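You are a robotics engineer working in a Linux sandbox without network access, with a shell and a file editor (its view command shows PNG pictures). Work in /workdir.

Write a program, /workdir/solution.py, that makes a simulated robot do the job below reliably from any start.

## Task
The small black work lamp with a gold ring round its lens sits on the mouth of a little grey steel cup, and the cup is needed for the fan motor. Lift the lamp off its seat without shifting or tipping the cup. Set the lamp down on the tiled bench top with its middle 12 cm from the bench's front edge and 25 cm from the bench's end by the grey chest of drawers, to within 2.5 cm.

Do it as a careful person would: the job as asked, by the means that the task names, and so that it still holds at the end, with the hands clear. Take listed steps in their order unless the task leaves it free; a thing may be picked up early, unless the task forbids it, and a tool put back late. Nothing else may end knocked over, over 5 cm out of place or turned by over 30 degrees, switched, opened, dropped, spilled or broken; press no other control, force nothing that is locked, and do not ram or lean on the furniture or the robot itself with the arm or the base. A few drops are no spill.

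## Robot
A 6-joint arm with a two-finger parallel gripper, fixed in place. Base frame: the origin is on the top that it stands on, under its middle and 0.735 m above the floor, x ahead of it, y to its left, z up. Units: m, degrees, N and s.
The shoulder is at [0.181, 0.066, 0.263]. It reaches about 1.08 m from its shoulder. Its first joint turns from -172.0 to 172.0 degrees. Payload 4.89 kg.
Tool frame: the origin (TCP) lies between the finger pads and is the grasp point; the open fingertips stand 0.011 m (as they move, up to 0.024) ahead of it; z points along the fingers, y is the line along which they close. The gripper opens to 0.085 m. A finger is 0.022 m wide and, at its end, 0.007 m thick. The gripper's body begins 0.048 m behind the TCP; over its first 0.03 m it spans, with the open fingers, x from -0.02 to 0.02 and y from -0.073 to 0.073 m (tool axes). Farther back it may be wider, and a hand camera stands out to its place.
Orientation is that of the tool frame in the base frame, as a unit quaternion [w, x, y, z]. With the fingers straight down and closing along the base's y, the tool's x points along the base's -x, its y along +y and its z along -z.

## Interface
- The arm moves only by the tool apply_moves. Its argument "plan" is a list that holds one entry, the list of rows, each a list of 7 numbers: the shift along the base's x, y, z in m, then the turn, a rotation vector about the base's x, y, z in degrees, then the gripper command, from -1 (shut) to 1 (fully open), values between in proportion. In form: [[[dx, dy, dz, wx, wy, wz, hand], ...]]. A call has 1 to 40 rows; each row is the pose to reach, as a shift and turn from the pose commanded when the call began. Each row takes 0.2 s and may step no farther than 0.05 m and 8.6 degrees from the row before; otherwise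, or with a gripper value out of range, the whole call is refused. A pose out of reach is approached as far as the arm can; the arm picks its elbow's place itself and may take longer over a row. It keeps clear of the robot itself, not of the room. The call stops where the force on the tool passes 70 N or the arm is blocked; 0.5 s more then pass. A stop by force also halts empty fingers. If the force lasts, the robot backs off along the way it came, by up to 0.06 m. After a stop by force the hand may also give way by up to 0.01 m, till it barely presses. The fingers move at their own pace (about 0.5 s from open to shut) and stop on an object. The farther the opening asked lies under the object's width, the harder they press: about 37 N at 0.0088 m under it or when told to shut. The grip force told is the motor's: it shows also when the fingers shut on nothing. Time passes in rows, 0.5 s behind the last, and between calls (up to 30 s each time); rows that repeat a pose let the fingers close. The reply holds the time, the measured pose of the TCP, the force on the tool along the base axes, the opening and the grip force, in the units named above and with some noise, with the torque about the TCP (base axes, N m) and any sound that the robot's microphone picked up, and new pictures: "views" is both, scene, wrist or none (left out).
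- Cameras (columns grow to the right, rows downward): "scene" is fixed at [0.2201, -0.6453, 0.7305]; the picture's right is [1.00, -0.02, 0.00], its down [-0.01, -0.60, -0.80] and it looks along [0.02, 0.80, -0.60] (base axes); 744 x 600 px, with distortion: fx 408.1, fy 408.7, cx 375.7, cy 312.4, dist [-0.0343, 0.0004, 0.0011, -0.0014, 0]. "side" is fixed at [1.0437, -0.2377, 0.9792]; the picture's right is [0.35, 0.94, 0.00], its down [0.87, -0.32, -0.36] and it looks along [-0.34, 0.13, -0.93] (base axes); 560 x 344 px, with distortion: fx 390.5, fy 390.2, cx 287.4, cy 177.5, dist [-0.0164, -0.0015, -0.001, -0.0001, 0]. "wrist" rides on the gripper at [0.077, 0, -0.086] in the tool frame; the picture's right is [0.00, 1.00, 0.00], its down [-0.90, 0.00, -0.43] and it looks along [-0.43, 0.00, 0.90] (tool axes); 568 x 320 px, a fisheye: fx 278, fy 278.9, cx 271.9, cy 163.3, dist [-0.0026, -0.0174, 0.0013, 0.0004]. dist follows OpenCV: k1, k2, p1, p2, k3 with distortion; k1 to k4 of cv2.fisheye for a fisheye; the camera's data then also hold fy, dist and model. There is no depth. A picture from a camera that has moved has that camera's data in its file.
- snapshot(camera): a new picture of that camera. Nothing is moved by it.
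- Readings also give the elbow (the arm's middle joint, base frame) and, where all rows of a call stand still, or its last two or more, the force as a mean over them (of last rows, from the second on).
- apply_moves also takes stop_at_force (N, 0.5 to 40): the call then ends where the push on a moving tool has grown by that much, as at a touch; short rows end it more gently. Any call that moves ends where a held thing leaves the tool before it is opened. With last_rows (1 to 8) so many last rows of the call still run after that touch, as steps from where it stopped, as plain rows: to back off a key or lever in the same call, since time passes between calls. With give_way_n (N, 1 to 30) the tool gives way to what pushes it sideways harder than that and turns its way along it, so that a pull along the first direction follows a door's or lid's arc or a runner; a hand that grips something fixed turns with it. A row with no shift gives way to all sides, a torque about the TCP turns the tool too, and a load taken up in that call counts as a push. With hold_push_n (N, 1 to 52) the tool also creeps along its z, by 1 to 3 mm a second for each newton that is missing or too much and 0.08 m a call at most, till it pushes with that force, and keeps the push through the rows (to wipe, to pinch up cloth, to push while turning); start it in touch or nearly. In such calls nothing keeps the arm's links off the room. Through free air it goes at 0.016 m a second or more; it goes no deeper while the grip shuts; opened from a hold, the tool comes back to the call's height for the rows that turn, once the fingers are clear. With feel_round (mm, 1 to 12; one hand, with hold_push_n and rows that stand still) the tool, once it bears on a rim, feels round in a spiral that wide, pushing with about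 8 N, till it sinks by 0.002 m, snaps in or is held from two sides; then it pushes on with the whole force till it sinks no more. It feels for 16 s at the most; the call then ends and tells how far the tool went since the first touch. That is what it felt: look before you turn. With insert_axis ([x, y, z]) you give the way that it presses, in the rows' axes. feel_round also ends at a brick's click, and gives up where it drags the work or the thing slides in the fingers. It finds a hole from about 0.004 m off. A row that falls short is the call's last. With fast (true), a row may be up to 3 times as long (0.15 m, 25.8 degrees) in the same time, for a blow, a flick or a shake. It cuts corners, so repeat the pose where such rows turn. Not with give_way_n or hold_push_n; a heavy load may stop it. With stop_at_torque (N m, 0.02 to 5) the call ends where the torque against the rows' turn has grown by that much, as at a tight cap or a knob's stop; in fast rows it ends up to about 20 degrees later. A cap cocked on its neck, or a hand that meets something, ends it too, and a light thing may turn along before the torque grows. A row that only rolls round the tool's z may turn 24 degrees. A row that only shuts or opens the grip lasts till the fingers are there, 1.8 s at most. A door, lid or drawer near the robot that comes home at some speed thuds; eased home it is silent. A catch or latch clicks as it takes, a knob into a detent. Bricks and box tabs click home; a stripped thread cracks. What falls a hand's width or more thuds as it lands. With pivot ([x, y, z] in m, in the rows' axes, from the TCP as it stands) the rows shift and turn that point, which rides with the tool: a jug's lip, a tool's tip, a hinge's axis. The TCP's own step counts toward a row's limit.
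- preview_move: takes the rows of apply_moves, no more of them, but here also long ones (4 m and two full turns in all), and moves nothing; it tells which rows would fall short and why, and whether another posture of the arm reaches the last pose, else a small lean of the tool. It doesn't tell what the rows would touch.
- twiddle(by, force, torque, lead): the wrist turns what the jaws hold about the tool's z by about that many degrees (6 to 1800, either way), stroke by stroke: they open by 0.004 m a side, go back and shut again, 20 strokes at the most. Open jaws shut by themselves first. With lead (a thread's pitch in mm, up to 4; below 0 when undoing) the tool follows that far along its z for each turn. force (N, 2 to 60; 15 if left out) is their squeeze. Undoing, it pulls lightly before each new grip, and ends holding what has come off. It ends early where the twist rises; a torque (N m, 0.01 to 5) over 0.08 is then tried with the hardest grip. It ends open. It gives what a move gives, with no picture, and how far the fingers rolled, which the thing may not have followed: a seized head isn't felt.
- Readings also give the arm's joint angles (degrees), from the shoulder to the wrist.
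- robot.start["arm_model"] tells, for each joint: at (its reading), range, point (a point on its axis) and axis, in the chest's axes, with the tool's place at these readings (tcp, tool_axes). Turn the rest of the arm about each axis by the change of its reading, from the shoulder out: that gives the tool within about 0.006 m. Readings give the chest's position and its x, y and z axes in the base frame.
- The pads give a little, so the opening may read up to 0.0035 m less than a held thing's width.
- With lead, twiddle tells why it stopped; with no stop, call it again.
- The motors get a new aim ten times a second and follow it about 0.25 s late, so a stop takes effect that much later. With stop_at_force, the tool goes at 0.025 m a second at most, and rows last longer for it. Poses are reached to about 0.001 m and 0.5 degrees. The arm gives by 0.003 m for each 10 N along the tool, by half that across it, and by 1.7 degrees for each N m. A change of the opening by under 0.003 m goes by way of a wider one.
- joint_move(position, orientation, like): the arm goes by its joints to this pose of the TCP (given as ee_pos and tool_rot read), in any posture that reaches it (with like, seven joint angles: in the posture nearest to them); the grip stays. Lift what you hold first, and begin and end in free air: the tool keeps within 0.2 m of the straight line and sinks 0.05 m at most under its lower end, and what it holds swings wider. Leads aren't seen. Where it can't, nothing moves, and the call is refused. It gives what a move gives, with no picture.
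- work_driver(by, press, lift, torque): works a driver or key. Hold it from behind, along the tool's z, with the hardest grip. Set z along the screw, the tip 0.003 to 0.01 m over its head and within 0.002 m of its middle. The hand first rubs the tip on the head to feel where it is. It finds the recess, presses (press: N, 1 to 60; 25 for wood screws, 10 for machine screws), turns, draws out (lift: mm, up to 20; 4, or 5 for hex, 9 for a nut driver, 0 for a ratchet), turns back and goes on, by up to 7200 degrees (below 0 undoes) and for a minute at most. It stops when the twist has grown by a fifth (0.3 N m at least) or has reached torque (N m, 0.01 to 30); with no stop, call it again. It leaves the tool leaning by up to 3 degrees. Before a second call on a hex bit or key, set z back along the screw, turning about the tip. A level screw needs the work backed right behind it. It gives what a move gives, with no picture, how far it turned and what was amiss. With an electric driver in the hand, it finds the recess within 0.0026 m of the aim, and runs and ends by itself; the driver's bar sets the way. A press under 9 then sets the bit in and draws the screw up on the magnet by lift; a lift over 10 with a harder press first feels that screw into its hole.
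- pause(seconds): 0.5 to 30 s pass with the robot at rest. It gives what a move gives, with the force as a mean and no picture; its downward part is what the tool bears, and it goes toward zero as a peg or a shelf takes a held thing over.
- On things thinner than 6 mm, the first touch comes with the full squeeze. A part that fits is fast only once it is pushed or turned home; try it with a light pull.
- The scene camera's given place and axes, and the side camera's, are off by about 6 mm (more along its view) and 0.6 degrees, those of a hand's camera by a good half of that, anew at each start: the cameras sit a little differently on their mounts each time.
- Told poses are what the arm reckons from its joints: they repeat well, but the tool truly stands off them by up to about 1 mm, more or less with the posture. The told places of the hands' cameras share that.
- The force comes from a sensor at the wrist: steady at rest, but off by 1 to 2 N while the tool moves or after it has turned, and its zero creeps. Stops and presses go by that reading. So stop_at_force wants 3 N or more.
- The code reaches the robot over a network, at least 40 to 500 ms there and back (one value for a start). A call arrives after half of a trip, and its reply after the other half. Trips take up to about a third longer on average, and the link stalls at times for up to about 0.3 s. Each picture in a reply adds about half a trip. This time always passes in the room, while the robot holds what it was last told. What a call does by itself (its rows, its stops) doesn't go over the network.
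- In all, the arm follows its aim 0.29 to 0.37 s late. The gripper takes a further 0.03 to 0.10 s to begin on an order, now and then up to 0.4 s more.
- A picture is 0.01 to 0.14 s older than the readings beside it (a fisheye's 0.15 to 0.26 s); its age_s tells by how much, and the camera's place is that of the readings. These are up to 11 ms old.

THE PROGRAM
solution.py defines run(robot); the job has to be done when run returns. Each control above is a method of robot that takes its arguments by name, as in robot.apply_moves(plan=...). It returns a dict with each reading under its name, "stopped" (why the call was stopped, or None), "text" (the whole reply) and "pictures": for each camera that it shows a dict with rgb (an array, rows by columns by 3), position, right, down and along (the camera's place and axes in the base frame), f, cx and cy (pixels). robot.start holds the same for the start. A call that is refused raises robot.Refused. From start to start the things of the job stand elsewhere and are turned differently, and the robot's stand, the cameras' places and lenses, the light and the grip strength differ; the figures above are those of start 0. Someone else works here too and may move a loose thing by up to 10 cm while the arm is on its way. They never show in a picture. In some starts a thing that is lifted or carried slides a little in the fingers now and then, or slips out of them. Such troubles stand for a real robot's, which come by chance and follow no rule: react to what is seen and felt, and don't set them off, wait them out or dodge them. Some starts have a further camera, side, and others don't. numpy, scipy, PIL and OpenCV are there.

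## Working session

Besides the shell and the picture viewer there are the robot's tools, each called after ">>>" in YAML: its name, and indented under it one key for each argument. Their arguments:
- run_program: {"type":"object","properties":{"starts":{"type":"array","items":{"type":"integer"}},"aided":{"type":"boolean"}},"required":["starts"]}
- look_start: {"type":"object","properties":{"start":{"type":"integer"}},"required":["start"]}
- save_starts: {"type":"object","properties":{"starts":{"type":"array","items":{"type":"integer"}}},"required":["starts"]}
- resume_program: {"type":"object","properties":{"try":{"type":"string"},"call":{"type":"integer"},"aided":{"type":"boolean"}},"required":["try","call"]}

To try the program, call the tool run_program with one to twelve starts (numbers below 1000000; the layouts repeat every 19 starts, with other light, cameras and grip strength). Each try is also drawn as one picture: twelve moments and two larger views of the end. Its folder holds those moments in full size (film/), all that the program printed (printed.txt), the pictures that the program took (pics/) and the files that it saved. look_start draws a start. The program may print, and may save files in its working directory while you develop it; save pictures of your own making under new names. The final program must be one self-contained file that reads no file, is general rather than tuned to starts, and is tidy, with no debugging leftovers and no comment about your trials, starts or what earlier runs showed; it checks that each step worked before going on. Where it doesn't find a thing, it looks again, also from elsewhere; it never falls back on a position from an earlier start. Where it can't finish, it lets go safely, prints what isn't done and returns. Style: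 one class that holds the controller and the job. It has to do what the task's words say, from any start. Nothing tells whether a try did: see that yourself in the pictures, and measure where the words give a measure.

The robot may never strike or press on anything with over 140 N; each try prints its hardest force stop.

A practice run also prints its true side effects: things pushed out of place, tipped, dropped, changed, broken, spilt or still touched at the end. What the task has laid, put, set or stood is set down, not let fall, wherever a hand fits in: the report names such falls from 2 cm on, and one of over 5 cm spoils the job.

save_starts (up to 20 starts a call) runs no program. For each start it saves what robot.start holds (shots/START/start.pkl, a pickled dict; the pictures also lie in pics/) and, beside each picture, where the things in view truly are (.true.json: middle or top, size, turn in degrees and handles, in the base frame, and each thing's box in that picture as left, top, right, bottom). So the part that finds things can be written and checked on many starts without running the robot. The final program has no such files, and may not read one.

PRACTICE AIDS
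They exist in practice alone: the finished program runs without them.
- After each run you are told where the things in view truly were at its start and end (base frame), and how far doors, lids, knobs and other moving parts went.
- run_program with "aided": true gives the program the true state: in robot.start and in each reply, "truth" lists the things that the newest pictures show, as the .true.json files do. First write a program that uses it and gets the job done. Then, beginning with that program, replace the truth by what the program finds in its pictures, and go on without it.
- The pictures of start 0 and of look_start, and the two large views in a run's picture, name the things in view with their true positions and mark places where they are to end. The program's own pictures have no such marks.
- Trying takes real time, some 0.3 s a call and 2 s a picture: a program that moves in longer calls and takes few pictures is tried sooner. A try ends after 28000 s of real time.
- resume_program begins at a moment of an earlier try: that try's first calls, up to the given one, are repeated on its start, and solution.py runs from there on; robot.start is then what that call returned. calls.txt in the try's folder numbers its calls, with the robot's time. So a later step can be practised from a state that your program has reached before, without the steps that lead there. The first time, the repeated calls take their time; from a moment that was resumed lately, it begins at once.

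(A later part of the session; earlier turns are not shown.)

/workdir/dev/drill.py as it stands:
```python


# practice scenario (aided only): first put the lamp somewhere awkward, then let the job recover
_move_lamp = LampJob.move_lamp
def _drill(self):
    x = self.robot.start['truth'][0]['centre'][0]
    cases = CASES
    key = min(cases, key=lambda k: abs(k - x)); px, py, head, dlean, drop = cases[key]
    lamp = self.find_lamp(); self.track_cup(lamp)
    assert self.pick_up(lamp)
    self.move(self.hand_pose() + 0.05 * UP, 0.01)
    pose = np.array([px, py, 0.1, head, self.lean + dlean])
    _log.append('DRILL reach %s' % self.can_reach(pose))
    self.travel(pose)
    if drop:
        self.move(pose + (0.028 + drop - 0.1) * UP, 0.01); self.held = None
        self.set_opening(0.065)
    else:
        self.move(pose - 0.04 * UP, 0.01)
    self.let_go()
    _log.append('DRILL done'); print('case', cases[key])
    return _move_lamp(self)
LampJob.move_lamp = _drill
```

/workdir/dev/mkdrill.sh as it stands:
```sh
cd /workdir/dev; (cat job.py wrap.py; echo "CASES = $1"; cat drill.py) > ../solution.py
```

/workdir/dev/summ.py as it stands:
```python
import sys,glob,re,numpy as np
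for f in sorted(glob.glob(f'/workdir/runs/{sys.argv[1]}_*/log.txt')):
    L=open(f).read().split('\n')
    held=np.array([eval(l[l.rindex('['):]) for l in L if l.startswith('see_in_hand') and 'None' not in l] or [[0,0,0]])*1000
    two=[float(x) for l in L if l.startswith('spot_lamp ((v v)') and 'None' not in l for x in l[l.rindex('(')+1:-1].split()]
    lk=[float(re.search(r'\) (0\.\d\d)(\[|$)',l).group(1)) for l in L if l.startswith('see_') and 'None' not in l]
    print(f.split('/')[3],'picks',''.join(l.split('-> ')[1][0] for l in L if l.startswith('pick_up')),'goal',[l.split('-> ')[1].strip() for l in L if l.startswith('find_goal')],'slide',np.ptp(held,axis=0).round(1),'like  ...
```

>>> run_program:
  starts: [230,269,249,272,314,222,252,316,207,240,258,318]

```text
start 230: the program ran to its end; ended at 83 s after 65 calls; force stops 0; side effects: none; picture: runs/017_start230/film.png
truly, at the start (base frame, m): small work lamp middle [0.754, -0.006, 0.038], turned 0.0 degrees; tiled bench top top [0.3, 0.0, 0.0], turned 0.0 degrees; soldering gun trigger middle [0.347, 0.488, 0.1], slid to -0.0 (shut 0.0, open 0.004); soldering gun middle [0.341, 0.497, 0.106], turned 2.0 degrees; red analogue probe middle [0.416, 0.381, 0.049], turned -71.0 degrees; stout screwdriver middle [0.518, 0.488, 0.099], turned 50.0 degrees; small flat screwdriver middle [0.481, 0.493, 0.07], turned -5.0 degrees; steel wire middle [0.45, 0.397, 0.047], turned 0.0 degrees; screw middle [0.434, 0.486, 0.065], turned -93.0 degrees; brass fitting middle [0.497, 0.443, 0.063], turned 23.0 degrees; fine flat screwdriver middle [0.486, 0.608, 0.131], turned -3.0 degrees; screw middle [0.407, 0.481, 0.051], turned 6.0 degrees; small flat screwdriver middle [0.482, 0.492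, 0.056], turned 0.0 degrees; black analogue probe middle [0.321, 0.403, 0.049], turned -148.0 degrees; slim screwdriver middle [0.499, 0.61, 0.137], turned 16.0 degrees; round screwdriver middle [0.482, 0.607, 0.126], turned 5.0 degrees
truly, at the end (base frame, m): small work lamp middle [1.039, -0.011, 0.016], turned 0.0 degrees; tiled bench top top [0.3, 0.0, 0.0], turned 0.0 degrees; steel motor cap middle [0.754, 0.0, 0.011], turned 0.0 degrees; work lamp button middle [1.054, 0.002, 0.029], slid to -0.0 (shut 0.0, open 0.002); block battery middle [0.98, 0.209, 0.01], turned 170.0 degrees; fan cord middle [0.787, 0.273, 0.007]; block battery middle [1.04, 0.209, 0.01], turned -170.0 degrees; cartridge fuse middle [0.98, 0.298, 0.006], turned 0.0 degrees; cartridge fuse middle [1.041, 0.298, 0.006], turned 20.0 degrees
truly, parts that move: soldering gun trigger slides from 0 (shut) to 4 (open) mm: -0 at the start, -0 to -0 on the way, -0 at the end; power strip switch turns from -12 (shut) to 12 (open) degrees: 12 at the start, 12 to 12 on the way, 12 at the end; work lamp button slides from 0 (shut) to 2 (open) mm: -0 at the start, -0 to -0 on the way, -0 at the end
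The lamp is set down on the bench, 0 mm from its place.
The cup stands where it stood.

start 269: the program ran to its end; ended at 97 s after 67 calls; force stops 0; side effects: none; picture: runs/017_start269/film.png
truly, at the start (base frame, m): small work lamp middle [0.689, -0.006, 0.038], turned 0.0 degrees; tiled bench top top [0.35, 0.0, 0.0], turned 0.0 degrees; steel motor cap middle [0.689, 0.0, 0.011], turned 0.0 degrees
truly, at the end (base frame, m): small work lamp middle [1.09, -0.009, 0.016], turned 0.0 degrees; tiled bench top top [0.35, 0.0, 0.0], turned 0.0 degrees; steel motor cap middle [0.689, 0.0, 0.011], turned 0.0 degrees; work lamp button middle [1.105, 0.005, 0.029], slid to -0.0 (shut 0.0, open 0.002); fan cord middle [0.837, 0.273, 0.007]; block battery middle [1.03, 0.209, 0.01], turned 170.0 degrees; block battery middle [1.09, 0.209, 0.01], turned -170.0 degrees; cartridge fuse middle [1.03, 0.298, 0.006], turned 0.0 degrees; fan plug middle [0.655, 0.372, 0.034], turned -10.0 degrees
truly, parts that move: power strip switch turns from -12 (shut) to 12 (open) degrees: 12 at the start, 12 to 12 on the way, 12 at the end; work lamp button slides from 0 (shut) to 2 (open) mm: -0 at the start, -0 to -0 on the way, -0 at the end
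The lamp is set down on the bench, 1 mm from its place.
The cup stands where it stood.

start 249: the program ran to its end; ended at 86 s after 65 calls; force stops 0; side effects: none; picture: runs/017_start249/film.png
truly, at the start (base frame, m): small work lamp middle [0.754, -0.006, 0.038], turned 0.0 degrees; tiled bench top top [0.3, 0.0, 0.0], turned 0.0 degrees; soldering gun plug middle [0.374, 0.168, 0.039], turned -9.0 degrees; power strip switch middle [0.38, 0.2, 0.03], turned to 12.0 degrees (shut -12.0, open 12.0); steel motor cap middle [0.754, 0.0, 0.011], turned 0.0 degrees; soldering gun cord middle [0.371, 0.229, 0.023]; power strip middle [0.387, 0.247, 0.014], turned -9.0 degrees; steel cap middle [0.527, 0.341, 0.008], turned 0.0 degrees; thermostat middle [0.536, 0.39, 0.055], turned 35.0 degrees; fan plug middle [0.605, 0.372, 0.034], turned -10.0 degrees
truly, at the end (base frame, m): small work lamp middle [1.041, -0.009, 0.016], turned 0.0 degrees; tiled bench top top [0.3, 0.0, 0.0], turned 0.0 degrees; steel motor cap middle [0.754, 0.0, 0.011], turned 0.0 degrees; work lamp button middle [1.056, 0.005, 0.029], slid to -0.0 (shut 0.0, open 0.002); block battery middle [0.98, 0.209, 0.01], turned 170.0 degrees; fan cord middle [0.787, 0.273, 0.007]; block battery middle [1.04, 0.209, 0.01], turned -170.0 degrees; cartridge fuse middle [0.98, 0.298, 0.006], turned 0.0 degrees; cartridge fuse middle [1.041, 0.298, 0.006], turned 20.0 degrees
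truly, parts that move: power strip switch turns from -12 (shut) to 12 (open) degrees: 12 at the start, 12 to 12 on the way, 12 at the end; work lamp button slides from 0 (shut) to 2 (open) mm: -0 at the start, -0 to -0 on the way, -0 at the end
The lamp is set down on the bench, 1 mm from its place.
The cup stands where it stood.

start 272: the program ran to its end; ended at 93 s after 67 calls; force stops 0; side effects: none; picture: runs/017_start272/film.png
truly, at the start (base frame, m): small work lamp middle [0.977, -0.006, 0.038], turned 0.0 degrees; tiled bench top top [0.35, 0.0, 0.0], turned 0.0 degrees; soldering gun plug middle [0.424, 0.168, 0.039], turned -9.0 degrees; power strip switch middle [0.43, 0.2, 0.03], turned to 12.0 degrees (shut -12.0, open 12.0); soldering gun cord middle [0.421, 0.229, 0.023]; power strip middle [0.437, 0.247, 0.014], turned -9.0 degrees; red multimeter probe middle [0.284, 0.32, 0.004], turned 160.0 degrees; red analogue probe middle [0.466, 0.381, 0.049], turned -71.0 degrees; steel wire middle [0.5, 0.397, 0.047], turned 0.0 degrees; steel cap middle [0.577, 0.341, 0.008], turned 0.0 degrees; red clip lead middle [0.222, 0.317, 0.015]; black analogue probe middle [0.371, 0.403, 0.049], turned -148.0 degrees; thermostat middle [0.586, 0.39, 0.055], turned 35.0 degrees; paper scrap middle [0.381, 0.416, 0.045], its own corners [[0.368, 0.381, 0.045], [0.411, 0.394, 0.045], [0.394, 0.452, 0.045], [0.351, 0.439, 0.045]], 100% lying open; red clip jaw middle [0.237, 0.369, 0.052], turned to -0.0 degrees (shut 0.0, open 28.0); black clip lead middle [0.207, 0.319, 0.017]
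truly, at the end (base frame, m): small work lamp middle [1.092, -0.008, 0.016], turned 0.0 degrees; tiled bench top top [0.35, 0.0, 0.0], turned 0.0 degrees; steel motor cap middle [0.977, 0.0, 0.011], turned 0.0 degrees; block battery middle [1.03, 0.209, 0.01], turned 170.0 degrees; block battery middle [1.09, 0.209, 0.01], turned -170.0 degrees; fan cord middle [0.837, 0.273, 0.007]; cartridge fuse middle [1.03, 0.298, 0.006], turned 0.0 degrees; cartridge fuse middle [1.091, 0.298, 0.006], turned 20.0 degrees; dusting brush middle [1.218, 0.239, 0.006], turned 80.0 degrees
truly, parts that move: power strip switch turns from -12 (shut) to 12 (open) degrees: 12 at the start, 12 to 12 on the way, 12 at the end; red clip jaw turns from 0 (shut) to 28 (open) degrees: -0 at the start, -0 to -0 on the way, -0 at the end; work lamp button slides from 0 (shut) to 2 (open) mm: -0 at the start, -0 to -0 on the way, -0 at the end
The lamp is set down on the bench, 1 mm from its place.
The cup stands where it stood.

start 314: the program ran to its end; ended at 67 s after 61 calls; force stops 0; side effects: none; picture: runs/017_start314/film.png
truly, at the start (base frame, m): small work lamp middle [0.843, -0.006, 0.038], turned 0.0 degrees; tiled bench top top [0.25, 0.0, 0.0], turned 0.0 degrees; steel motor cap middle [0.843, 0.0, 0.011], turned 0.0 degrees; fan cord middle [0.737, 0.273, 0.007]; soldering gun plug middle [0.324, 0.168, 0.039], turned -9.0 degrees; power strip switch middle [0.33, 0.2, 0.03], turned to 12.0 degrees (shut -12.0, open 12.0)
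truly, at the end (base frame, m): small work lamp middle [0.991, -0.01, 0.016], turned 0.0 degrees; tiled bench top top [0.25, 0.0, 0.0], turned 0.0 degrees; steel motor cap middle [0.843, 0.0, 0.011], turned 0.0 degrees; block battery middle [0.93, 0.209, 0.01], turned 170.0 degrees; block battery middle [0.99, 0.209, 0.01], turned -170.0 degrees; fan cord middle [0.737, 0.273, 0.007]; cartridge fuse middle [0.93, 0.298, 0.006], turned 0.0 degrees; cartridge fuse middle [0.991, 0.298, 0.006], turned 20.0 degrees; dusting brush middle [1.118, 0.239, 0.006], turned 80.0 degrees
truly, parts that move: power strip switch turns from -12 (shut) to 12 (open) degrees: 12 at the start, 12 to 12 on the way, 12 at the end; work lamp button slides from 0 (shut) to 2 (open) mm: -0 at the start, -0 to -0 on the way, -0 at the end
The lamp is set down on the bench, 1 mm from its place.
The cup stands where it stood.

start 222: the program ran to its end; ended at 69 s after 61 calls; force stops 0; side effects: none; picture: runs/017_start222/film.png
truly, at the start (base frame, m): small work lamp middle [0.963, -0.006, 0.038], turned 0.0 degrees; tiled bench top top [0.35, 0.0, 0.0], turned 0.0 degrees; stout screwdriver middle [0.568, 0.488, 0.099], turned 50.0 degrees; brass fitting middle [0.547, 0.443, 0.063], turned 23.0 degrees; small flat screwdriver middle [0.531, 0.493, 0.07], turned -5.0 degrees; fine flat screwdriver middle [0.536, 0.608, 0.131], turned -3.0 degrees; soldering gun trigger middle [0.397, 0.488, 0.1], slid to -0.0 (shut 0.0, open 0.004); steel wire middle [0.5, 0.397, 0.047], turned 0.0 degrees; red analogue probe middle [0.466, 0.381, 0.049], turned -71.0 degrees; slim screwdriver middle [0.549, 0.61, 0.137], turned 16.0 degrees; thermostat middle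 [0.586, 0.39, 0.055], turned 35.0 degrees; soldering gun middle [0.391, 0.497, 0.106], turned 2.0 degrees; small flat screwdriver middle [0.532, 0.492, 0.056], turned 0.0 degrees; round screwdriver middle [0.532, 0.607, 0.126], turned 5.0 degrees; fine cross screwdriver middle [0.525, 0.615, 0.141], turned -2.0 degrees; small flat screwdriver middle [0.571, 0.492, 0.056], turned -1.0 degrees
truly, at the end (base frame, m): small work lamp middle [1.09, -0.01, 0.016], turned -1.0 degrees; tiled bench top top [0.35, 0.0, 0.0], turned 0.0 degrees; steel motor cap middle [0.963, 0.0, 0.011], turned 0.0 degrees; work lamp button middle [1.105, 0.003, 0.029], slid to -0.0 (shut 0.0, open 0.002); block battery middle [1.03, 0.209, 0.01], turned 170.0 degrees; block battery middle [1.09, 0.209, 0.01], turned -170.0 degrees; fan cord middle [0.837, 0.273, 0.007]; cartridge fuse middle [1.03, 0.298, 0.006], turned 0.0 degrees; cartridge fuse middle [1.091, 0.298, 0.006], turned 20.0 degrees; dusting brush middle [1.218, 0.239, 0.006], turned 80.0 degrees
truly, parts that move: soldering gun trigger slides from 0 (shut) to 4 (open) mm: -0 at the start, -0 to -0 on the way, -0 at the end; power strip switch turns from -12 (shut) to 12 (open) degrees: 12 at the start, 12 to 12 on the way, 12 at the end; work lamp button slides from 0 (shut) to 2 (open) mm: -0 at the start, -0 to -0 on the way, -0 at the end
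The lamp is set down on the bench, 1 mm from its place.
The cup stands where it stood.

start 252: the program ran to its end; ended at 84 s after 65 calls; force stops 0; side effects: none; picture: runs/017_start252/film.png
truly, at the start (base frame, m): small work lamp middle [0.814, -0.006, 0.038], turned 0.0 degrees; tiled bench top top [0.35, 0.0, 0.0], turned 0.0 degrees
truly, at the end (base frame, m): small work lamp middle [1.09, -0.01, 0.016], turned -1.0 degrees; tiled bench top top [0.35, 0.0, 0.0], turned 0.0 degrees; steel motor cap middle [0.814, 0.0, 0.011], turned 0.0 degrees; work lamp button middle [1.105, 0.003, 0.029], slid to -0.0 (shut 0.0, open 0.002); block battery middle [1.03, 0.209, 0.01], turned 170.0 degrees; fan cord middle [0.837, 0.273, 0.007]; block battery middle [1.09, 0.209, 0.01], turned -170.0 degrees; cartridge fuse middle [1.03, 0.298, 0.006], turned 0.0 degrees; cartridge fuse middle [1.091, 0.298, 0.006], turned 20.0 degrees
truly, parts that move: power strip switch turns from -12 (shut) to 12 (open) degrees: 12 at the start, 12 to 12 on the way, 12 at the end; work lamp button slides from 0 (shut) to 2 (open) mm: -0 at the start, -0 to -0 on the way, -0 at the end
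The lamp is set down on the bench, 1 mm from its place.
The cup stands where it stood.

start 316: the program ran to its end; ended at 86 s after 59 calls; force stops 0; side effects: none; picture: runs/017_start316/film.png
truly, at the start (base frame, m): small work lamp middle [1.023, -0.006, 0.038], turned 0.0 degrees; tiled bench top top [0.35, 0.0, 0.0], turned 0.0 degrees
truly, at the end (base frame, m): small work lamp middle [1.09, -0.009, 0.016], turned 0.0 degrees; tiled bench top top [0.35, 0.0, 0.0], turned 0.0 degrees; steel motor cap middle [1.023, 0.0, 0.011], turned 0.0 degrees; work lamp button middle [1.105, 0.004, 0.029], slid to -0.0 (shut 0.0, open 0.002); block battery middle [1.03, 0.209, 0.01], turned 170.0 degrees; block battery middle [1.09, 0.209, 0.01], turned -170.0 degrees; cartridge fuse middle [1.03, 0.298, 0.006], turned 0.0 degrees; fan cord middle [0.837, 0.273, 0.007]; cartridge fuse middle [1.091, 0.298, 0.006], turned 20.0 degrees; dusting brush middle [1.218, 0.239, 0.006], turned 80.0 degrees
truly, parts that move: power strip switch turns from -12 (shut) to 12 (open) degrees: 12 at the start, 12 to 12 on the way, 12 at the end; work lamp button slides from 0 (shut) to 2 (open) mm: -0 at the start, -0 to -0 on the way, -0 at the end
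The lamp is set down on the bench, 0 mm from its place.
The cup stands where it stood.

start 207: the program ran to its end; ended at 96 s after 65 calls; force stops 0; side effects: none; picture: runs/017_start207/film.png
truly, at the start (base frame, m): small work lamp middle [0.806, -0.006, 0.038], turned 0.0 degrees; tiled bench top top [0.35, 0.0, 0.0], turned 0.0 degrees; soldering gun plug middle [0.424, 0.168, 0.039], turned -9.0 degrees; power strip switch middle [0.43, 0.2, 0.03], turned to 12.0 degrees (shut -12.0, open 12.0); soldering gun cord middle [0.421, 0.229, 0.023]; power strip middle [0.437, 0.247, 0.014], turned -9.0 degrees; steel motor cap middle [0.806, 0.0, 0.011], turned 0.0 degrees; steel cap middle [0.577, 0.341, 0.008], turned 0.0 degrees; thermostat middle [0.586, 0.39, 0.055], turned 35.0 degrees; fan plug middle [0.655, 0.372, 0.034], turned -10.0 degrees; steel wire middle [0.5, 0.397, 0.047], turned 0.0 degrees; socket block middle [0.655, 0.372, 0.012], turned -10.0 degrees; red analogue probe middle [0.466, 0.381, 0.049], turned -71.0 degrees; fan cord middle [0.837, 0.273, 0.007]; screw middle [0.495, 0.445, 0.062], turned -28.0 degrees; screw middle [0.488, 0.452, 0.064], turned -130.0 degrees
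truly, at the end (base frame, m): small work lamp middle [1.091, -0.011, 0.016], turned -1.0 degrees; tiled bench top top [0.35, 0.0, 0.0], turned 0.0 degrees; steel motor cap middle [0.806, 0.0, 0.011], turned 0.0 degrees; work lamp button middle [1.106, 0.002, 0.029], slid to -0.0 (shut 0.0, open 0.002); block battery middle [1.03, 0.209, 0.01], turned 170.0 degrees; fan cord middle [0.837, 0.273, 0.007]; block battery middle [1.09, 0.209, 0.01], turned -170.0 degrees; cartridge fuse middle [1.03, 0.298, 0.006], turned 0.0 degrees; cartridge fuse middle [1.091, 0.298, 0.006], turned 20.0 degrees
truly, parts that move: power strip switch turns from -12 (shut) to 12 (open) degrees: 12 at the start, 12 to 12 on the way, 12 at the end; work lamp button slides from 0 (shut) to 2 (open) mm: -0 at the start, -0 to -0 on the way, -0 at the end
The lamp is set down on the bench, 1 mm from its place.
The cup stands where it stood.

start 240: the program ran to its end; ended at 73 s after 59 calls; force stops 0; side effects: none; picture: runs/017_start240/film.png
truly, at the start (base frame, m): small work lamp middle [1.023, -0.006, 0.038], turned 0.0 degrees; tiled bench top top [0.35, 0.0, 0.0], turned 0.0 degrees; black analogue probe middle [0.371, 0.403, 0.049], turned -148.0 degrees; paper scrap middle [0.381, 0.416, 0.045], its own corners [[0.368, 0.381, 0.045], [0.411, 0.394, 0.045], [0.394, 0.452, 0.045], [0.351, 0.439, 0.045]], 100% lying open; white connector middle [0.35, 0.43, 0.051], turned 0.0 degrees; soldering gun trigger middle [0.397, 0.488, 0.1], slid to -0.0 (shut 0.0, open 0.004); power circuit board middle [0.289, 0.444, 0.094], turned 13.0 degrees; red analogue probe middle [0.466, 0.381, 0.049], turned -71.0 degrees; food box lid middle [0.294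, 0.455, 0.081], turned -22.0 degrees; small food box middle [0.294, 0.455, 0.062], turned -22.0 degrees; steel wire middle [0.5, 0.397, 0.047], turned 0.0 degrees; red clip jaw middle [0.237, 0.369, 0.052], turned to -0.0 degrees (shut 0.0, open 28.0); soldering gun middle [0.391, 0.497, 0.106], turned 2.0 degrees; crocodile clip middle [0.238, 0.37, 0.047], turned 50.0 degrees; red multimeter probe middle [0.284, 0.32, 0.004], turned 160.0 degrees; black clip jaw middle [0.222, 0.384, 0.052], turned to -0.0 degrees (shut 0.0, open 28.0)
truly, at the end (base frame, m): small work lamp middle [1.089, -0.009, 0.016], turned 0.0 degrees; tiled bench top top [0.35, 0.0, 0.0], turned 0.0 degrees; steel motor cap middle [1.023, 0.0, 0.011], turned 0.0 degrees; work lamp button middle [1.103, 0.005, 0.029], slid to -0.0 (shut 0.0, open 0.002); block battery middle [1.03, 0.209, 0.01], turned 170.0 degrees; block battery middle [1.09, 0.209, 0.01], turned -170.0 degrees; cartridge fuse middle [1.03, 0.298, 0.006], turned 0.0 degrees; fan cord middle [0.837, 0.273, 0.007]; cartridge fuse middle [1.091, 0.298, 0.006], turned 20.0 degrees; dusting brush middle [1.218, 0.239, 0.006], turned 80.0 degrees
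truly, parts that move: soldering gun trigger slides from 0 (shut) to 4 (open) mm: -0 at the start, -0 to -0 on the way, -0 at the end; red clip jaw turns from 0 (shut) to 28 (open) degrees: -0 at the start, -0 to -0 on the way, -0 at the end; black clip jaw turns from 0 (shut) to 28 (open) degrees: -0 at the start, -0 to -0 on the way, -0 at the end; power strip switch turns from -12 (shut) to 12 (open) degrees: 12 at the start, 12 to 12 on the way, 12 at the end; work lamp button slides from 0 (shut) to 2 (open) mm: -0 at the start, -0 to -0 on the way, -0 at the end
The lamp is set down on the bench, 1 mm from its place.
The cup stands where it stood.

start 258: the program ran to its end; ended at 76 s after 65 calls; force stops 0; side effects: none; picture: runs/017_start258/film.png
truly, at the start (base frame, m): small work lamp middle [0.762, -0.006, 0.038], turned 0.0 degrees; tiled bench top top [0.35, 0.0, 0.0], turned 0.0 degrees; soldering gun trigger middle [0.397, 0.488, 0.1], slid to -0.0 (shut 0.0, open 0.004); soldering gun middle [0.391, 0.497, 0.106], turned 2.0 degrees; fine flat screwdriver middle [0.536, 0.608, 0.131], turned -3.0 degrees; round screwdriver middle [0.532, 0.607, 0.126], turned 5.0 degrees; fine cross screwdriver middle [0.525, 0.615, 0.141], turned -2.0 degrees; slim screwdriver middle [0.549, 0.61, 0.137], turned 16.0 degrees; fine flat screwdriver middle [0.542, 0.612, 0.134], turned -12.0 degrees; fine flat screwdriver middle [0.518, 0.626, 0.136], turned 2.0 degrees; small flat screwdriver middle [0.531, 0.493, 0.07], turned -5.0 degrees; screw box middle [0.434, 0.516, 0.065], turned 1.0 degrees; red analogue probe middle [0.466, 0.381, 0.049], turned -71.0 degrees; power circuit board middle [0.289, 0.444, 0.094], turned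 13.0 degrees; stout screwdriver middle [0.568, 0.488, 0.099], turned 50.0 degrees; black analogue probe middle [0.371, 0.403, 0.049], turned -148.0 degrees
truly, at the end (base frame, m): small work lamp middle [1.09, -0.008, 0.016], turned 0.0 degrees; tiled bench top top [0.35, 0.0, 0.0], turned 0.0 degrees; steel motor cap middle [0.762, 0.0, 0.011], turned 0.0 degrees; work lamp button middle [1.105, 0.006, 0.029], slid to -0.0 (shut 0.0, open 0.002); fan cord middle [0.837, 0.273, 0.007]; block battery middle [1.03, 0.209, 0.01], turned 170.0 degrees; block battery middle [1.09, 0.209, 0.01], turned -170.0 degrees; cartridge fuse middle [1.03, 0.298, 0.006], turned 0.0 degrees; cartridge fuse middle [1.091, 0.298, 0.006], turned 20.0 degrees
truly, parts that move: soldering gun trigger slides from 0 (shut) to 4 (open) mm: -0 at the start, -0 to -0 on the way, -0 at the end; power strip switch turns from -12 (shut) to 12 (open) degrees: 12 at the start, 12 to 12 on the way, 12 at the end; work lamp button slides from 0 (shut) to 2 (open) mm: -0 at the start, -0 to -0 on the way, -0 at the end
The lamp is set down on the bench, 1 mm from its place.
The cup stands where it stood.

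start 318: the program ran to its end; ended at 97 s after 67 calls; force stops 0; side effects: none; picture: runs/017_start318/film.png
truly, at the start (base frame, m): small work lamp middle [0.679, -0.006, 0.038], turned 0.0 degrees; tiled bench top top [0.35, 0.0, 0.0], turned 0.0 degrees
truly, at the end (base frame, m): small work lamp middle [1.09, -0.01, 0.016], turned 0.0 degrees; tiled bench top top [0.35, 0.0, 0.0], turned 0.0 degrees; steel motor cap middle [0.679, 0.0, 0.011], turned 0.0 degrees; fan cord middle [0.837, 0.273, 0.007]; work lamp button middle [1.105, 0.003, 0.029], slid to -0.0 (shut 0.0, open 0.002); block battery middle [1.03, 0.209, 0.01], turned 170.0 degrees; block battery middle [1.09, 0.209, 0.01], turned -170.0 degrees; cartridge fuse middle [1.03, 0.298, 0.006], turned 0.0 degrees; fan plug middle [0.655, 0.372, 0.034], turned -10.0 degrees; socket block middle [0.655, 0.372, 0.012], turned -10.0 degrees
truly, parts that move: power strip switch turns from -12 (shut) to 12 (open) degrees: 12 at the start, 12 to 12 on the way, 12 at the end; work lamp button slides from 0 (shut) to 2 (open) mm: -0 at the start, -0 to -0 on the way, -0 at the end
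The lamp is set down on the bench, 1 mm from its place.
The cup stands where it stood.
```

```bash
cd /workdir/dev && python3 summ.py 017; bash mkdrill.sh "{.689:(1.095,0,19,0,0), .679:(0.80,0.03,40,0,0.03), .87:(0.95,-0.03,3,0,0.04), 1.023:(0.93,0.0,3,0,0), .814:(.72,0.02,170,0,0), .977:(0.88,-0.02,10,0,0.02)}"
```

```text
017_start207 picks T goal ['[1.0905, -0.0105]'] slide [0.8 1.  0.9] like 0.71 0.77 None [] over ['0.56'] ['(0.8787)'] unreach 0 left 0
017_start222 picks T goal ['[1.0895, -0.0119]'] slide [0.8 0.7 0.8] like 0.75 0.77 None [] over ['0.68'] ['(0.9254)'] unreach 0 left 0
017_start230 picks T goal ['[1.0395, -0.0115]'] slide [1.6 0.8 1.1] like 0.75 0.81 None [] over ['0.62'] ['(0.9154)'] unreach 0 left 0
017_start240 picks T goal ['[1.0885, -0.0085]'] slide [0.8 0.2 0.7] like 0.77 0.83 None [] over ['0.70'] ['(0.9747)'] unreach 0 left 0
017_start249 picks T goal ['[1.041, -0.0075]'] slide [1.6 0.8 0.9] like 0.78 0.74 None [] over ['0.65'] ['(0.9200)'] unreach 0 left 0
017_start252 picks T goal ['[1.0905, -0.0115]'] slide [1.8 1.  1.7] like 0.71 0.77 None [] over ['0.61'] ['(0.8945)'] unreach 0 left 0
017_start258 picks T goal ['[1.09, -0.0077]'] slide [2.5 0.4 1.7] like 0.73 0.80 None [] over ['0.60'] ['(0.9867)'] unreach 0 left 0
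017_start269 picks T goal ['[1.091, -0.0107]'] slide [2.3 0.4 3.3] like 0.65 0.71 None [] over ['0.45'] ['(0.9216)'] unreach 0 left 0
017_start272 picks T goal ['[1.0925, -0.0085]'] slide [1.2 0.5 1. ] like 0.75 0.77 None [] over ['0.69'] ['(0.9129 1.0000)'] unreach 0 left 0
017_start314 picks T goal ['[0.988, -0.0093]'] slide [0.9 0.3 1. ] like 0.73 0.78 None [] over ['0.71'] ['(0.9831)'] unreach 0 left 0
017_start316 picks T goal ['[1.09, -0.0097]'] slide [0.5 0.3 0.2] like 0.76 0.78 None [] over ['0.68'] ['(0.9582)'] unreach 0 left 0
017_start318 picks T goal ['[1.091, -0.0097]'] slide [2.1 0.3 2.1] like 0.70 0.77 None [] over ['0.40'] ['(0.9558)'] unreach 0 left 0
```

>>> run_program:
  starts: [3,14,37,12,100,101]
  aided: true

```text
start 3: the program ran to its end; ended at 100 s after 82 calls; force stops 0; side effects: none; picture: runs/018_start3/film.png
truly, at the start (base frame, m): small work lamp middle [0.689, -0.006, 0.038], turned 0.0 degrees; tiled bench top top [0.35, 0.0, 0.0], turned 0.0 degrees; soldering gun plug middle [0.424, 0.168, 0.039], turned -9.0 degrees; power strip switch middle [0.43, 0.2, 0.03], turned to 12.0 degrees (shut -12.0, open 12.0); soldering gun cord middle [0.421, 0.229, 0.023]; power strip middle [0.437, 0.247, 0.014], turned -9.0 degrees; steel wire middle [0.5, 0.397, 0.047], turned 0.0 degrees; red analogue probe middle [0.466, 0.381, 0.049], turned -71.0 degrees; thermostat middle [0.586, 0.39, 0.055], turned 35.0 degrees; steel cap middle [0.577, 0.341, 0.008], turned 0.0 degrees; black analogue probe middle [0.371, 0.403, 0.049], turned -148.0 degrees; steel motor cap middle [0.689, 0.0, 0.011], turned 0.0 degrees; paper scrap middle [0.381, 0.416, 0.045], its own corners [[0.368, 0.381, 0.045], [0.411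, 0.394, 0.045], [0.394, 0.452, 0.045], [0.351, 0.439, 0.045]], 100% lying open; red multimeter probe middle [0.284, 0.32, 0.004], turned 160.0 degrees; brass fitting middle [0.547, 0.443, 0.063], turned 23.0 degrees; fan plug middle [0.655, 0.372, 0.034], turned -10.0 degrees
truly, at the end (base frame, m): small work lamp middle [1.089, -0.01, 0.016], turned 20.0 degrees; tiled bench top top [0.35, 0.0, 0.0], turned 0.0 degrees; steel motor cap middle [0.689, 0.0, 0.011], turned 0.0 degrees; work lamp button middle [1.099, 0.008, 0.029], slid to -0.0 (shut 0.0, open 0.002); fan cord middle [0.837, 0.273, 0.007]; block battery middle [1.03, 0.209, 0.01], turned 170.0 degrees; block battery middle [1.09, 0.209, 0.01], turned -170.0 degrees; cartridge fuse middle [1.03, 0.298, 0.006], turned 0.0 degrees; fan plug middle [0.655, 0.372, 0.034], turned -10.0 degrees
truly, parts that move: power strip switch turns from -12 (shut) to 12 (open) degrees: 12 at the start, 12 to 12 on the way, 12 at the end; work lamp button slides from 0 (shut) to 2 (open) mm: -0 at the start, -0 to -0 on the way, -0 at the end
case (1.095, 0, 19, 0, 0)
The lamp is set down on the bench, 0 mm from its place.
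The cup stands where it stood.

start 14: the program ran to its end; ended at 128 s after 87 calls; force stops 0; side effects: none; picture: runs/018_start14/film.png
truly, at the start (base frame, m): small work lamp middle [0.679, -0.006, 0.038], turned 0.0 degrees; tiled bench top top [0.35, 0.0, 0.0], turned 0.0 degrees; stout screwdriver middle [0.568, 0.488, 0.099], turned 50.0 degrees; steel wire middle [0.5, 0.397, 0.047], turned 0.0 degrees; red analogue probe middle [0.466, 0.381, 0.049], turned -71.0 degrees; thermostat middle [0.586, 0.39, 0.055], turned 35.0 degrees; brass fitting middle [0.547, 0.443, 0.063], turned 23.0 degrees; small flat screwdriver middle [0.531, 0.493, 0.07], turned -5.0 degrees; soldering gun trigger middle [0.397, 0.488, 0.1], slid to -0.0 (shut 0.0, open 0.004); screw middle [0.486, 0.474, 0.058], turned -90.0 degrees; screw middle [0.484, 0.486, 0.065], turned -93.0 degrees; small flat screwdriver middle [0.532, 0.492, 0.056], turned 0.0 degrees; screw middle [0.503, 0.475, 0.057], turned 93.0 degrees; small flat screwdriver middle [0.571, 0.492, 0.056], turned -1.0 degrees; soldering gun middle [0.391, 0.497, 0.106], turned 2.0 degrees; fine flat screwdriver middle [0.536, 0.608, 0.131], turned -3.0 degrees
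truly, at the end (base frame, m): small work lamp middle [1.088, -0.011, 0.016], turned 25.0 degrees; tiled bench top top [0.35, 0.0, 0.0], turned 0.0 degrees; steel motor cap middle [0.679, 0.0, 0.011], turned 0.0 degrees; work lamp button middle [1.096, 0.008, 0.029], slid to -0.0 (shut 0.0, open 0.002); fan cord middle [0.837, 0.273, 0.007]; block battery middle [1.03, 0.209, 0.01], turned 170.0 degrees; block battery middle [1.09, 0.209, 0.01], turned -170.0 degrees; cartridge fuse middle [1.03, 0.298, 0.006], turned 0.0 degrees; fan plug middle [0.655, 0.372, 0.034], turned -10.0 degrees; socket block middle [0.655, 0.372, 0.012], turned -10.0 degrees
truly, parts that move: soldering gun trigger slides from 0 (shut) to 4 (open) mm: -0 at the start, -0 to -0 on the way, -0 at the end; power strip switch turns from -12 (shut) to 12 (open) degrees: 12 at the start, 12 to 12 on the way, 12 at the end; work lamp button slides from 0 (shut) to 2 (open) mm: -0 at the start, -0 to -0 on the way, -0 at the end
case (0.8, 0.03, 40, 0, 0.03)
The lamp is set down on the bench, 1 mm from its place.
The cup stands where it stood.

start 37: the program ran to its end; ended at 136 s after 105 calls; force stops 0; side effects: none; picture: runs/018_start37/film.png
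truly, at the start (base frame, m): small work lamp middle [0.87, 0.066, 0.038], turned 0.0 degrees; tiled bench top top [0.35, 0.0, 0.0], turned 0.0 degrees; soldering gun plug middle [0.424, 0.168, 0.039], turned -9.0 degrees; power strip switch middle [0.43, 0.2, 0.03], turned to 12.0 degrees (shut -12.0, open 12.0); soldering gun cord middle [0.421, 0.229, 0.023]; steel motor cap middle [0.87, 0.072, 0.011], turned 0.0 degrees; power strip middle [0.437, 0.247, 0.014], turned -9.0 degrees; steel cap middle [0.577, 0.341, 0.008], turned 0.0 degrees; fan plug middle [0.655, 0.372, 0.034], turned -10.0 degrees; thermostat middle [0.586, 0.39, 0.055], turned 35.0 degrees; fan cord middle [0.837, 0.273, 0.007]; socket block middle [0.655, 0.372, 0.012], turned -10.0 degrees; washer middle [0.545, 0.407, 0.046], turned 0.0 degrees; steel wire middle [0.5, 0.397, 0.047], turned 0.0 degrees; washer middle [0.529, 0.409, 0.046], turned 0.0 degrees; red analogue probe middle [0.466, 0.381, 0.049], turned -71.0 degrees
truly, at the end (base frame, m): small work lamp middle [1.09, -0.01, 0.016], turned -1.0 degrees; tiled bench top top [0.35, 0.0, 0.0], turned 0.0 degrees; steel motor cap middle [0.87, 0.072, 0.011], turned 0.0 degrees; work lamp button middle [1.105, 0.003, 0.029], slid to -0.0 (shut 0.0, open 0.002); block battery middle [1.03, 0.209, 0.01], turned 170.0 degrees; fan cord middle [0.837, 0.273, 0.007]; block battery middle [1.09, 0.209, 0.01], turned -170.0 degrees; cartridge fuse middle [1.03, 0.298, 0.006], turned 0.0 degrees; cartridge fuse middle [1.091, 0.298, 0.006], turned 20.0 degrees; dusting brush middle [1.218, 0.239, 0.006], turned 80.0 degrees
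truly, parts that move: power strip switch turns from -12 (shut) to 12 (open) degrees: 12 at the start, 12 to 12 on the way, 12 at the end; work lamp button slides from 0 (shut) to 2 (open) mm: -0 at the start, -0 to -0 on the way, -0 at the end; fan dial turns from 90 (shut) to 180 (open) degrees: 90 at the start, 90 to 90 on the way, 90 at the end
case (0.95, -0.03, 3, 0, 0.04)
The lamp is set down on the bench, 1 mm from its place.
The cup stands where it stood.

start 12: the program ran to its end; ended at 116 s after 93 calls; force stops 0; side effects: none; picture: runs/018_start12/film.png
truly, at the start (base frame, m): small work lamp middle [1.023, -0.006, 0.038], turned 0.0 degrees; tiled bench top top [0.35, 0.0, 0.0], turned 0.0 degrees; soldering gun plug middle [0.424, 0.168, 0.039], turned -9.0 degrees; power strip switch middle [0.43, 0.2, 0.03], turned to 12.0 degrees (shut -12.0, open 12.0); soldering gun cord middle [0.421, 0.229, 0.023]; power strip middle [0.437, 0.247, 0.014], turned -9.0 degrees; steel cap middle [0.577, 0.341, 0.008], turned 0.0 degrees; red multimeter probe middle [0.284, 0.32, 0.004], turned 160.0 degrees; steel wire middle [0.5, 0.397, 0.047], turned 0.0 degrees; red analogue probe middle [0.466, 0.381, 0.049], turned -71.0 degrees; thermostat middle [0.586, 0.39, 0.055], turned 35.0 degrees; black analogue probe middle [0.371, 0.403, 0.049], turned -148.0 degrees; paper scrap middle [0.381, 0.416, 0.045], its own corners [[0.368, 0.381, 0.045], [0.411, 0.394, 0.045], [0.394, 0.452, 0.045], [0.351, 0.439, 0.045]], 100% lying open; fan plug middle [0.655, 0.372, 0.034], turned -10.0 degrees; red clip lead middle [0.222, 0.317, 0.015]; screw middle [0.495, 0.445, 0.062], turned -28.0 degrees
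truly, at the end (base frame, m): small work lamp middle [1.091, -0.009, 0.016], turned 4.0 degrees; tiled bench top top [0.35, 0.0, 0.0], turned 0.0 degrees; steel motor cap middle [1.023, 0.0, 0.011], turned 0.0 degrees; work lamp button middle [1.105, 0.006, 0.029], slid to -0.0 (shut 0.0, open 0.002); block battery middle [1.03, 0.209, 0.01], turned 170.0 degrees; block battery middle [1.09, 0.209, 0.01], turned -170.0 degrees; cartridge fuse middle [1.03, 0.298, 0.006], turned 0.0 degrees; fan cord middle [0.837, 0.273, 0.007]; cartridge fuse middle [1.091, 0.298, 0.006], turned 20.0 degrees; dusting brush middle [1.218, 0.239, 0.006], turned 80.0 degrees
truly, parts that move: power strip switch turns from -12 (shut) to 12 (open) degrees: 12 at the start, 12 to 12 on the way, 12 at the end; work lamp button slides from 0 (shut) to 2 (open) mm: -0 at the start, -0 to -0 on the way, -0 at the end
case (0.93, 0.0, 3, 0, 0)
The lamp is set down on the bench, 1 mm from its place.
The cup stands where it stood.

start 100: the program ran to its end; ended at 245 s after 178 calls; force stops 0; side effects: none; picture: runs/018_start100/film.png
truly, at the start (base frame, m): small work lamp middle [0.814, -0.006, 0.038], turned 0.0 degrees; tiled bench top top [0.35, 0.0, 0.0], turned 0.0 degrees
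truly, at the end (base frame, m): small work lamp middle [1.09, -0.009, 0.016], turned -178.0 degrees; tiled bench top top [0.35, 0.0, 0.0], turned 0.0 degrees; steel motor cap middle [0.814, 0.0, 0.011], turned 0.0 degrees; work lamp button middle [1.076, -0.023, 0.029], slid to -0.0 (shut 0.0, open 0.002); block battery middle [1.03, 0.209, 0.01], turned 170.0 degrees; fan cord middle [0.837, 0.273, 0.007]; block battery middle [1.09, 0.209, 0.01], turned -170.0 degrees; cartridge fuse middle [1.03, 0.298, 0.006], turned 0.0 degrees; cartridge fuse middle [1.091, 0.298, 0.006], turned 20.0 degrees
truly, parts that move: power strip switch turns from -12 (shut) to 12 (open) degrees: 12 at the start, 12 to 12 on the way, 12 at the end; work lamp button slides from 0 (shut) to 2 (open) mm: -0 at the start, -0 to -0 on the way, -0 at the end; fan dial turns from 90 (shut) to 180 (open) degrees: 90 at the start, 90 to 90 on the way, 90 at the end
case (0.72, 0.02, 170, 0, 0)
The lamp is set down on the bench, 1 mm from its place.
The cup stands where it stood.

start 101: the program ran to its end; ended at 99 s after 92 calls; force stops 0; side effects: none; picture: runs/018_start101/film.png
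truly, at the start (base frame, m): small work lamp middle [0.977, -0.006, 0.038], turned 0.0 degrees; tiled bench top top [0.35, 0.0, 0.0], turned 0.0 degrees; soldering gun plug middle [0.424, 0.168, 0.039], turned -9.0 degrees; power strip switch middle [0.43, 0.2, 0.03], turned to 12.0 degrees (shut -12.0, open 12.0); soldering gun cord middle [0.421, 0.229, 0.023]; power strip middle [0.437, 0.247, 0.014], turned -9.0 degrees
truly, at the end (base frame, m): small work lamp middle [1.091, -0.009, 0.016], turned 10.0 degrees; tiled bench top top [0.35, 0.0, 0.0], turned 0.0 degrees; steel motor cap middle [0.977, 0.0, 0.011], turned 0.0 degrees; work lamp button middle [1.104, 0.007, 0.029], slid to -0.0 (shut 0.0, open 0.002); block battery middle [1.03, 0.209, 0.01], turned 170.0 degrees; block battery middle [1.09, 0.209, 0.01], turned -170.0 degrees; fan cord middle [0.837, 0.273, 0.007]; cartridge fuse middle [1.03, 0.298, 0.006], turned 0.0 degrees; cartridge fuse middle [1.091, 0.298, 0.006], turned 20.0 degrees; dusting brush middle [1.218, 0.239, 0.006], turned 80.0 degrees
truly, parts that move: power strip switch turns from -12 (shut) to 12 (open) degrees: 12 at the start, 12 to 12 on the way, 12 at the end; work lamp button slides from 0 (shut) to 2 (open) mm: -0 at the start, -0 to -0 on the way, -0 at the end
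case (0.88, -0.02, 10, 0, 0.02)
The lamp is set down on the bench, 1 mm from its place.
The cup stands where it stood.
```

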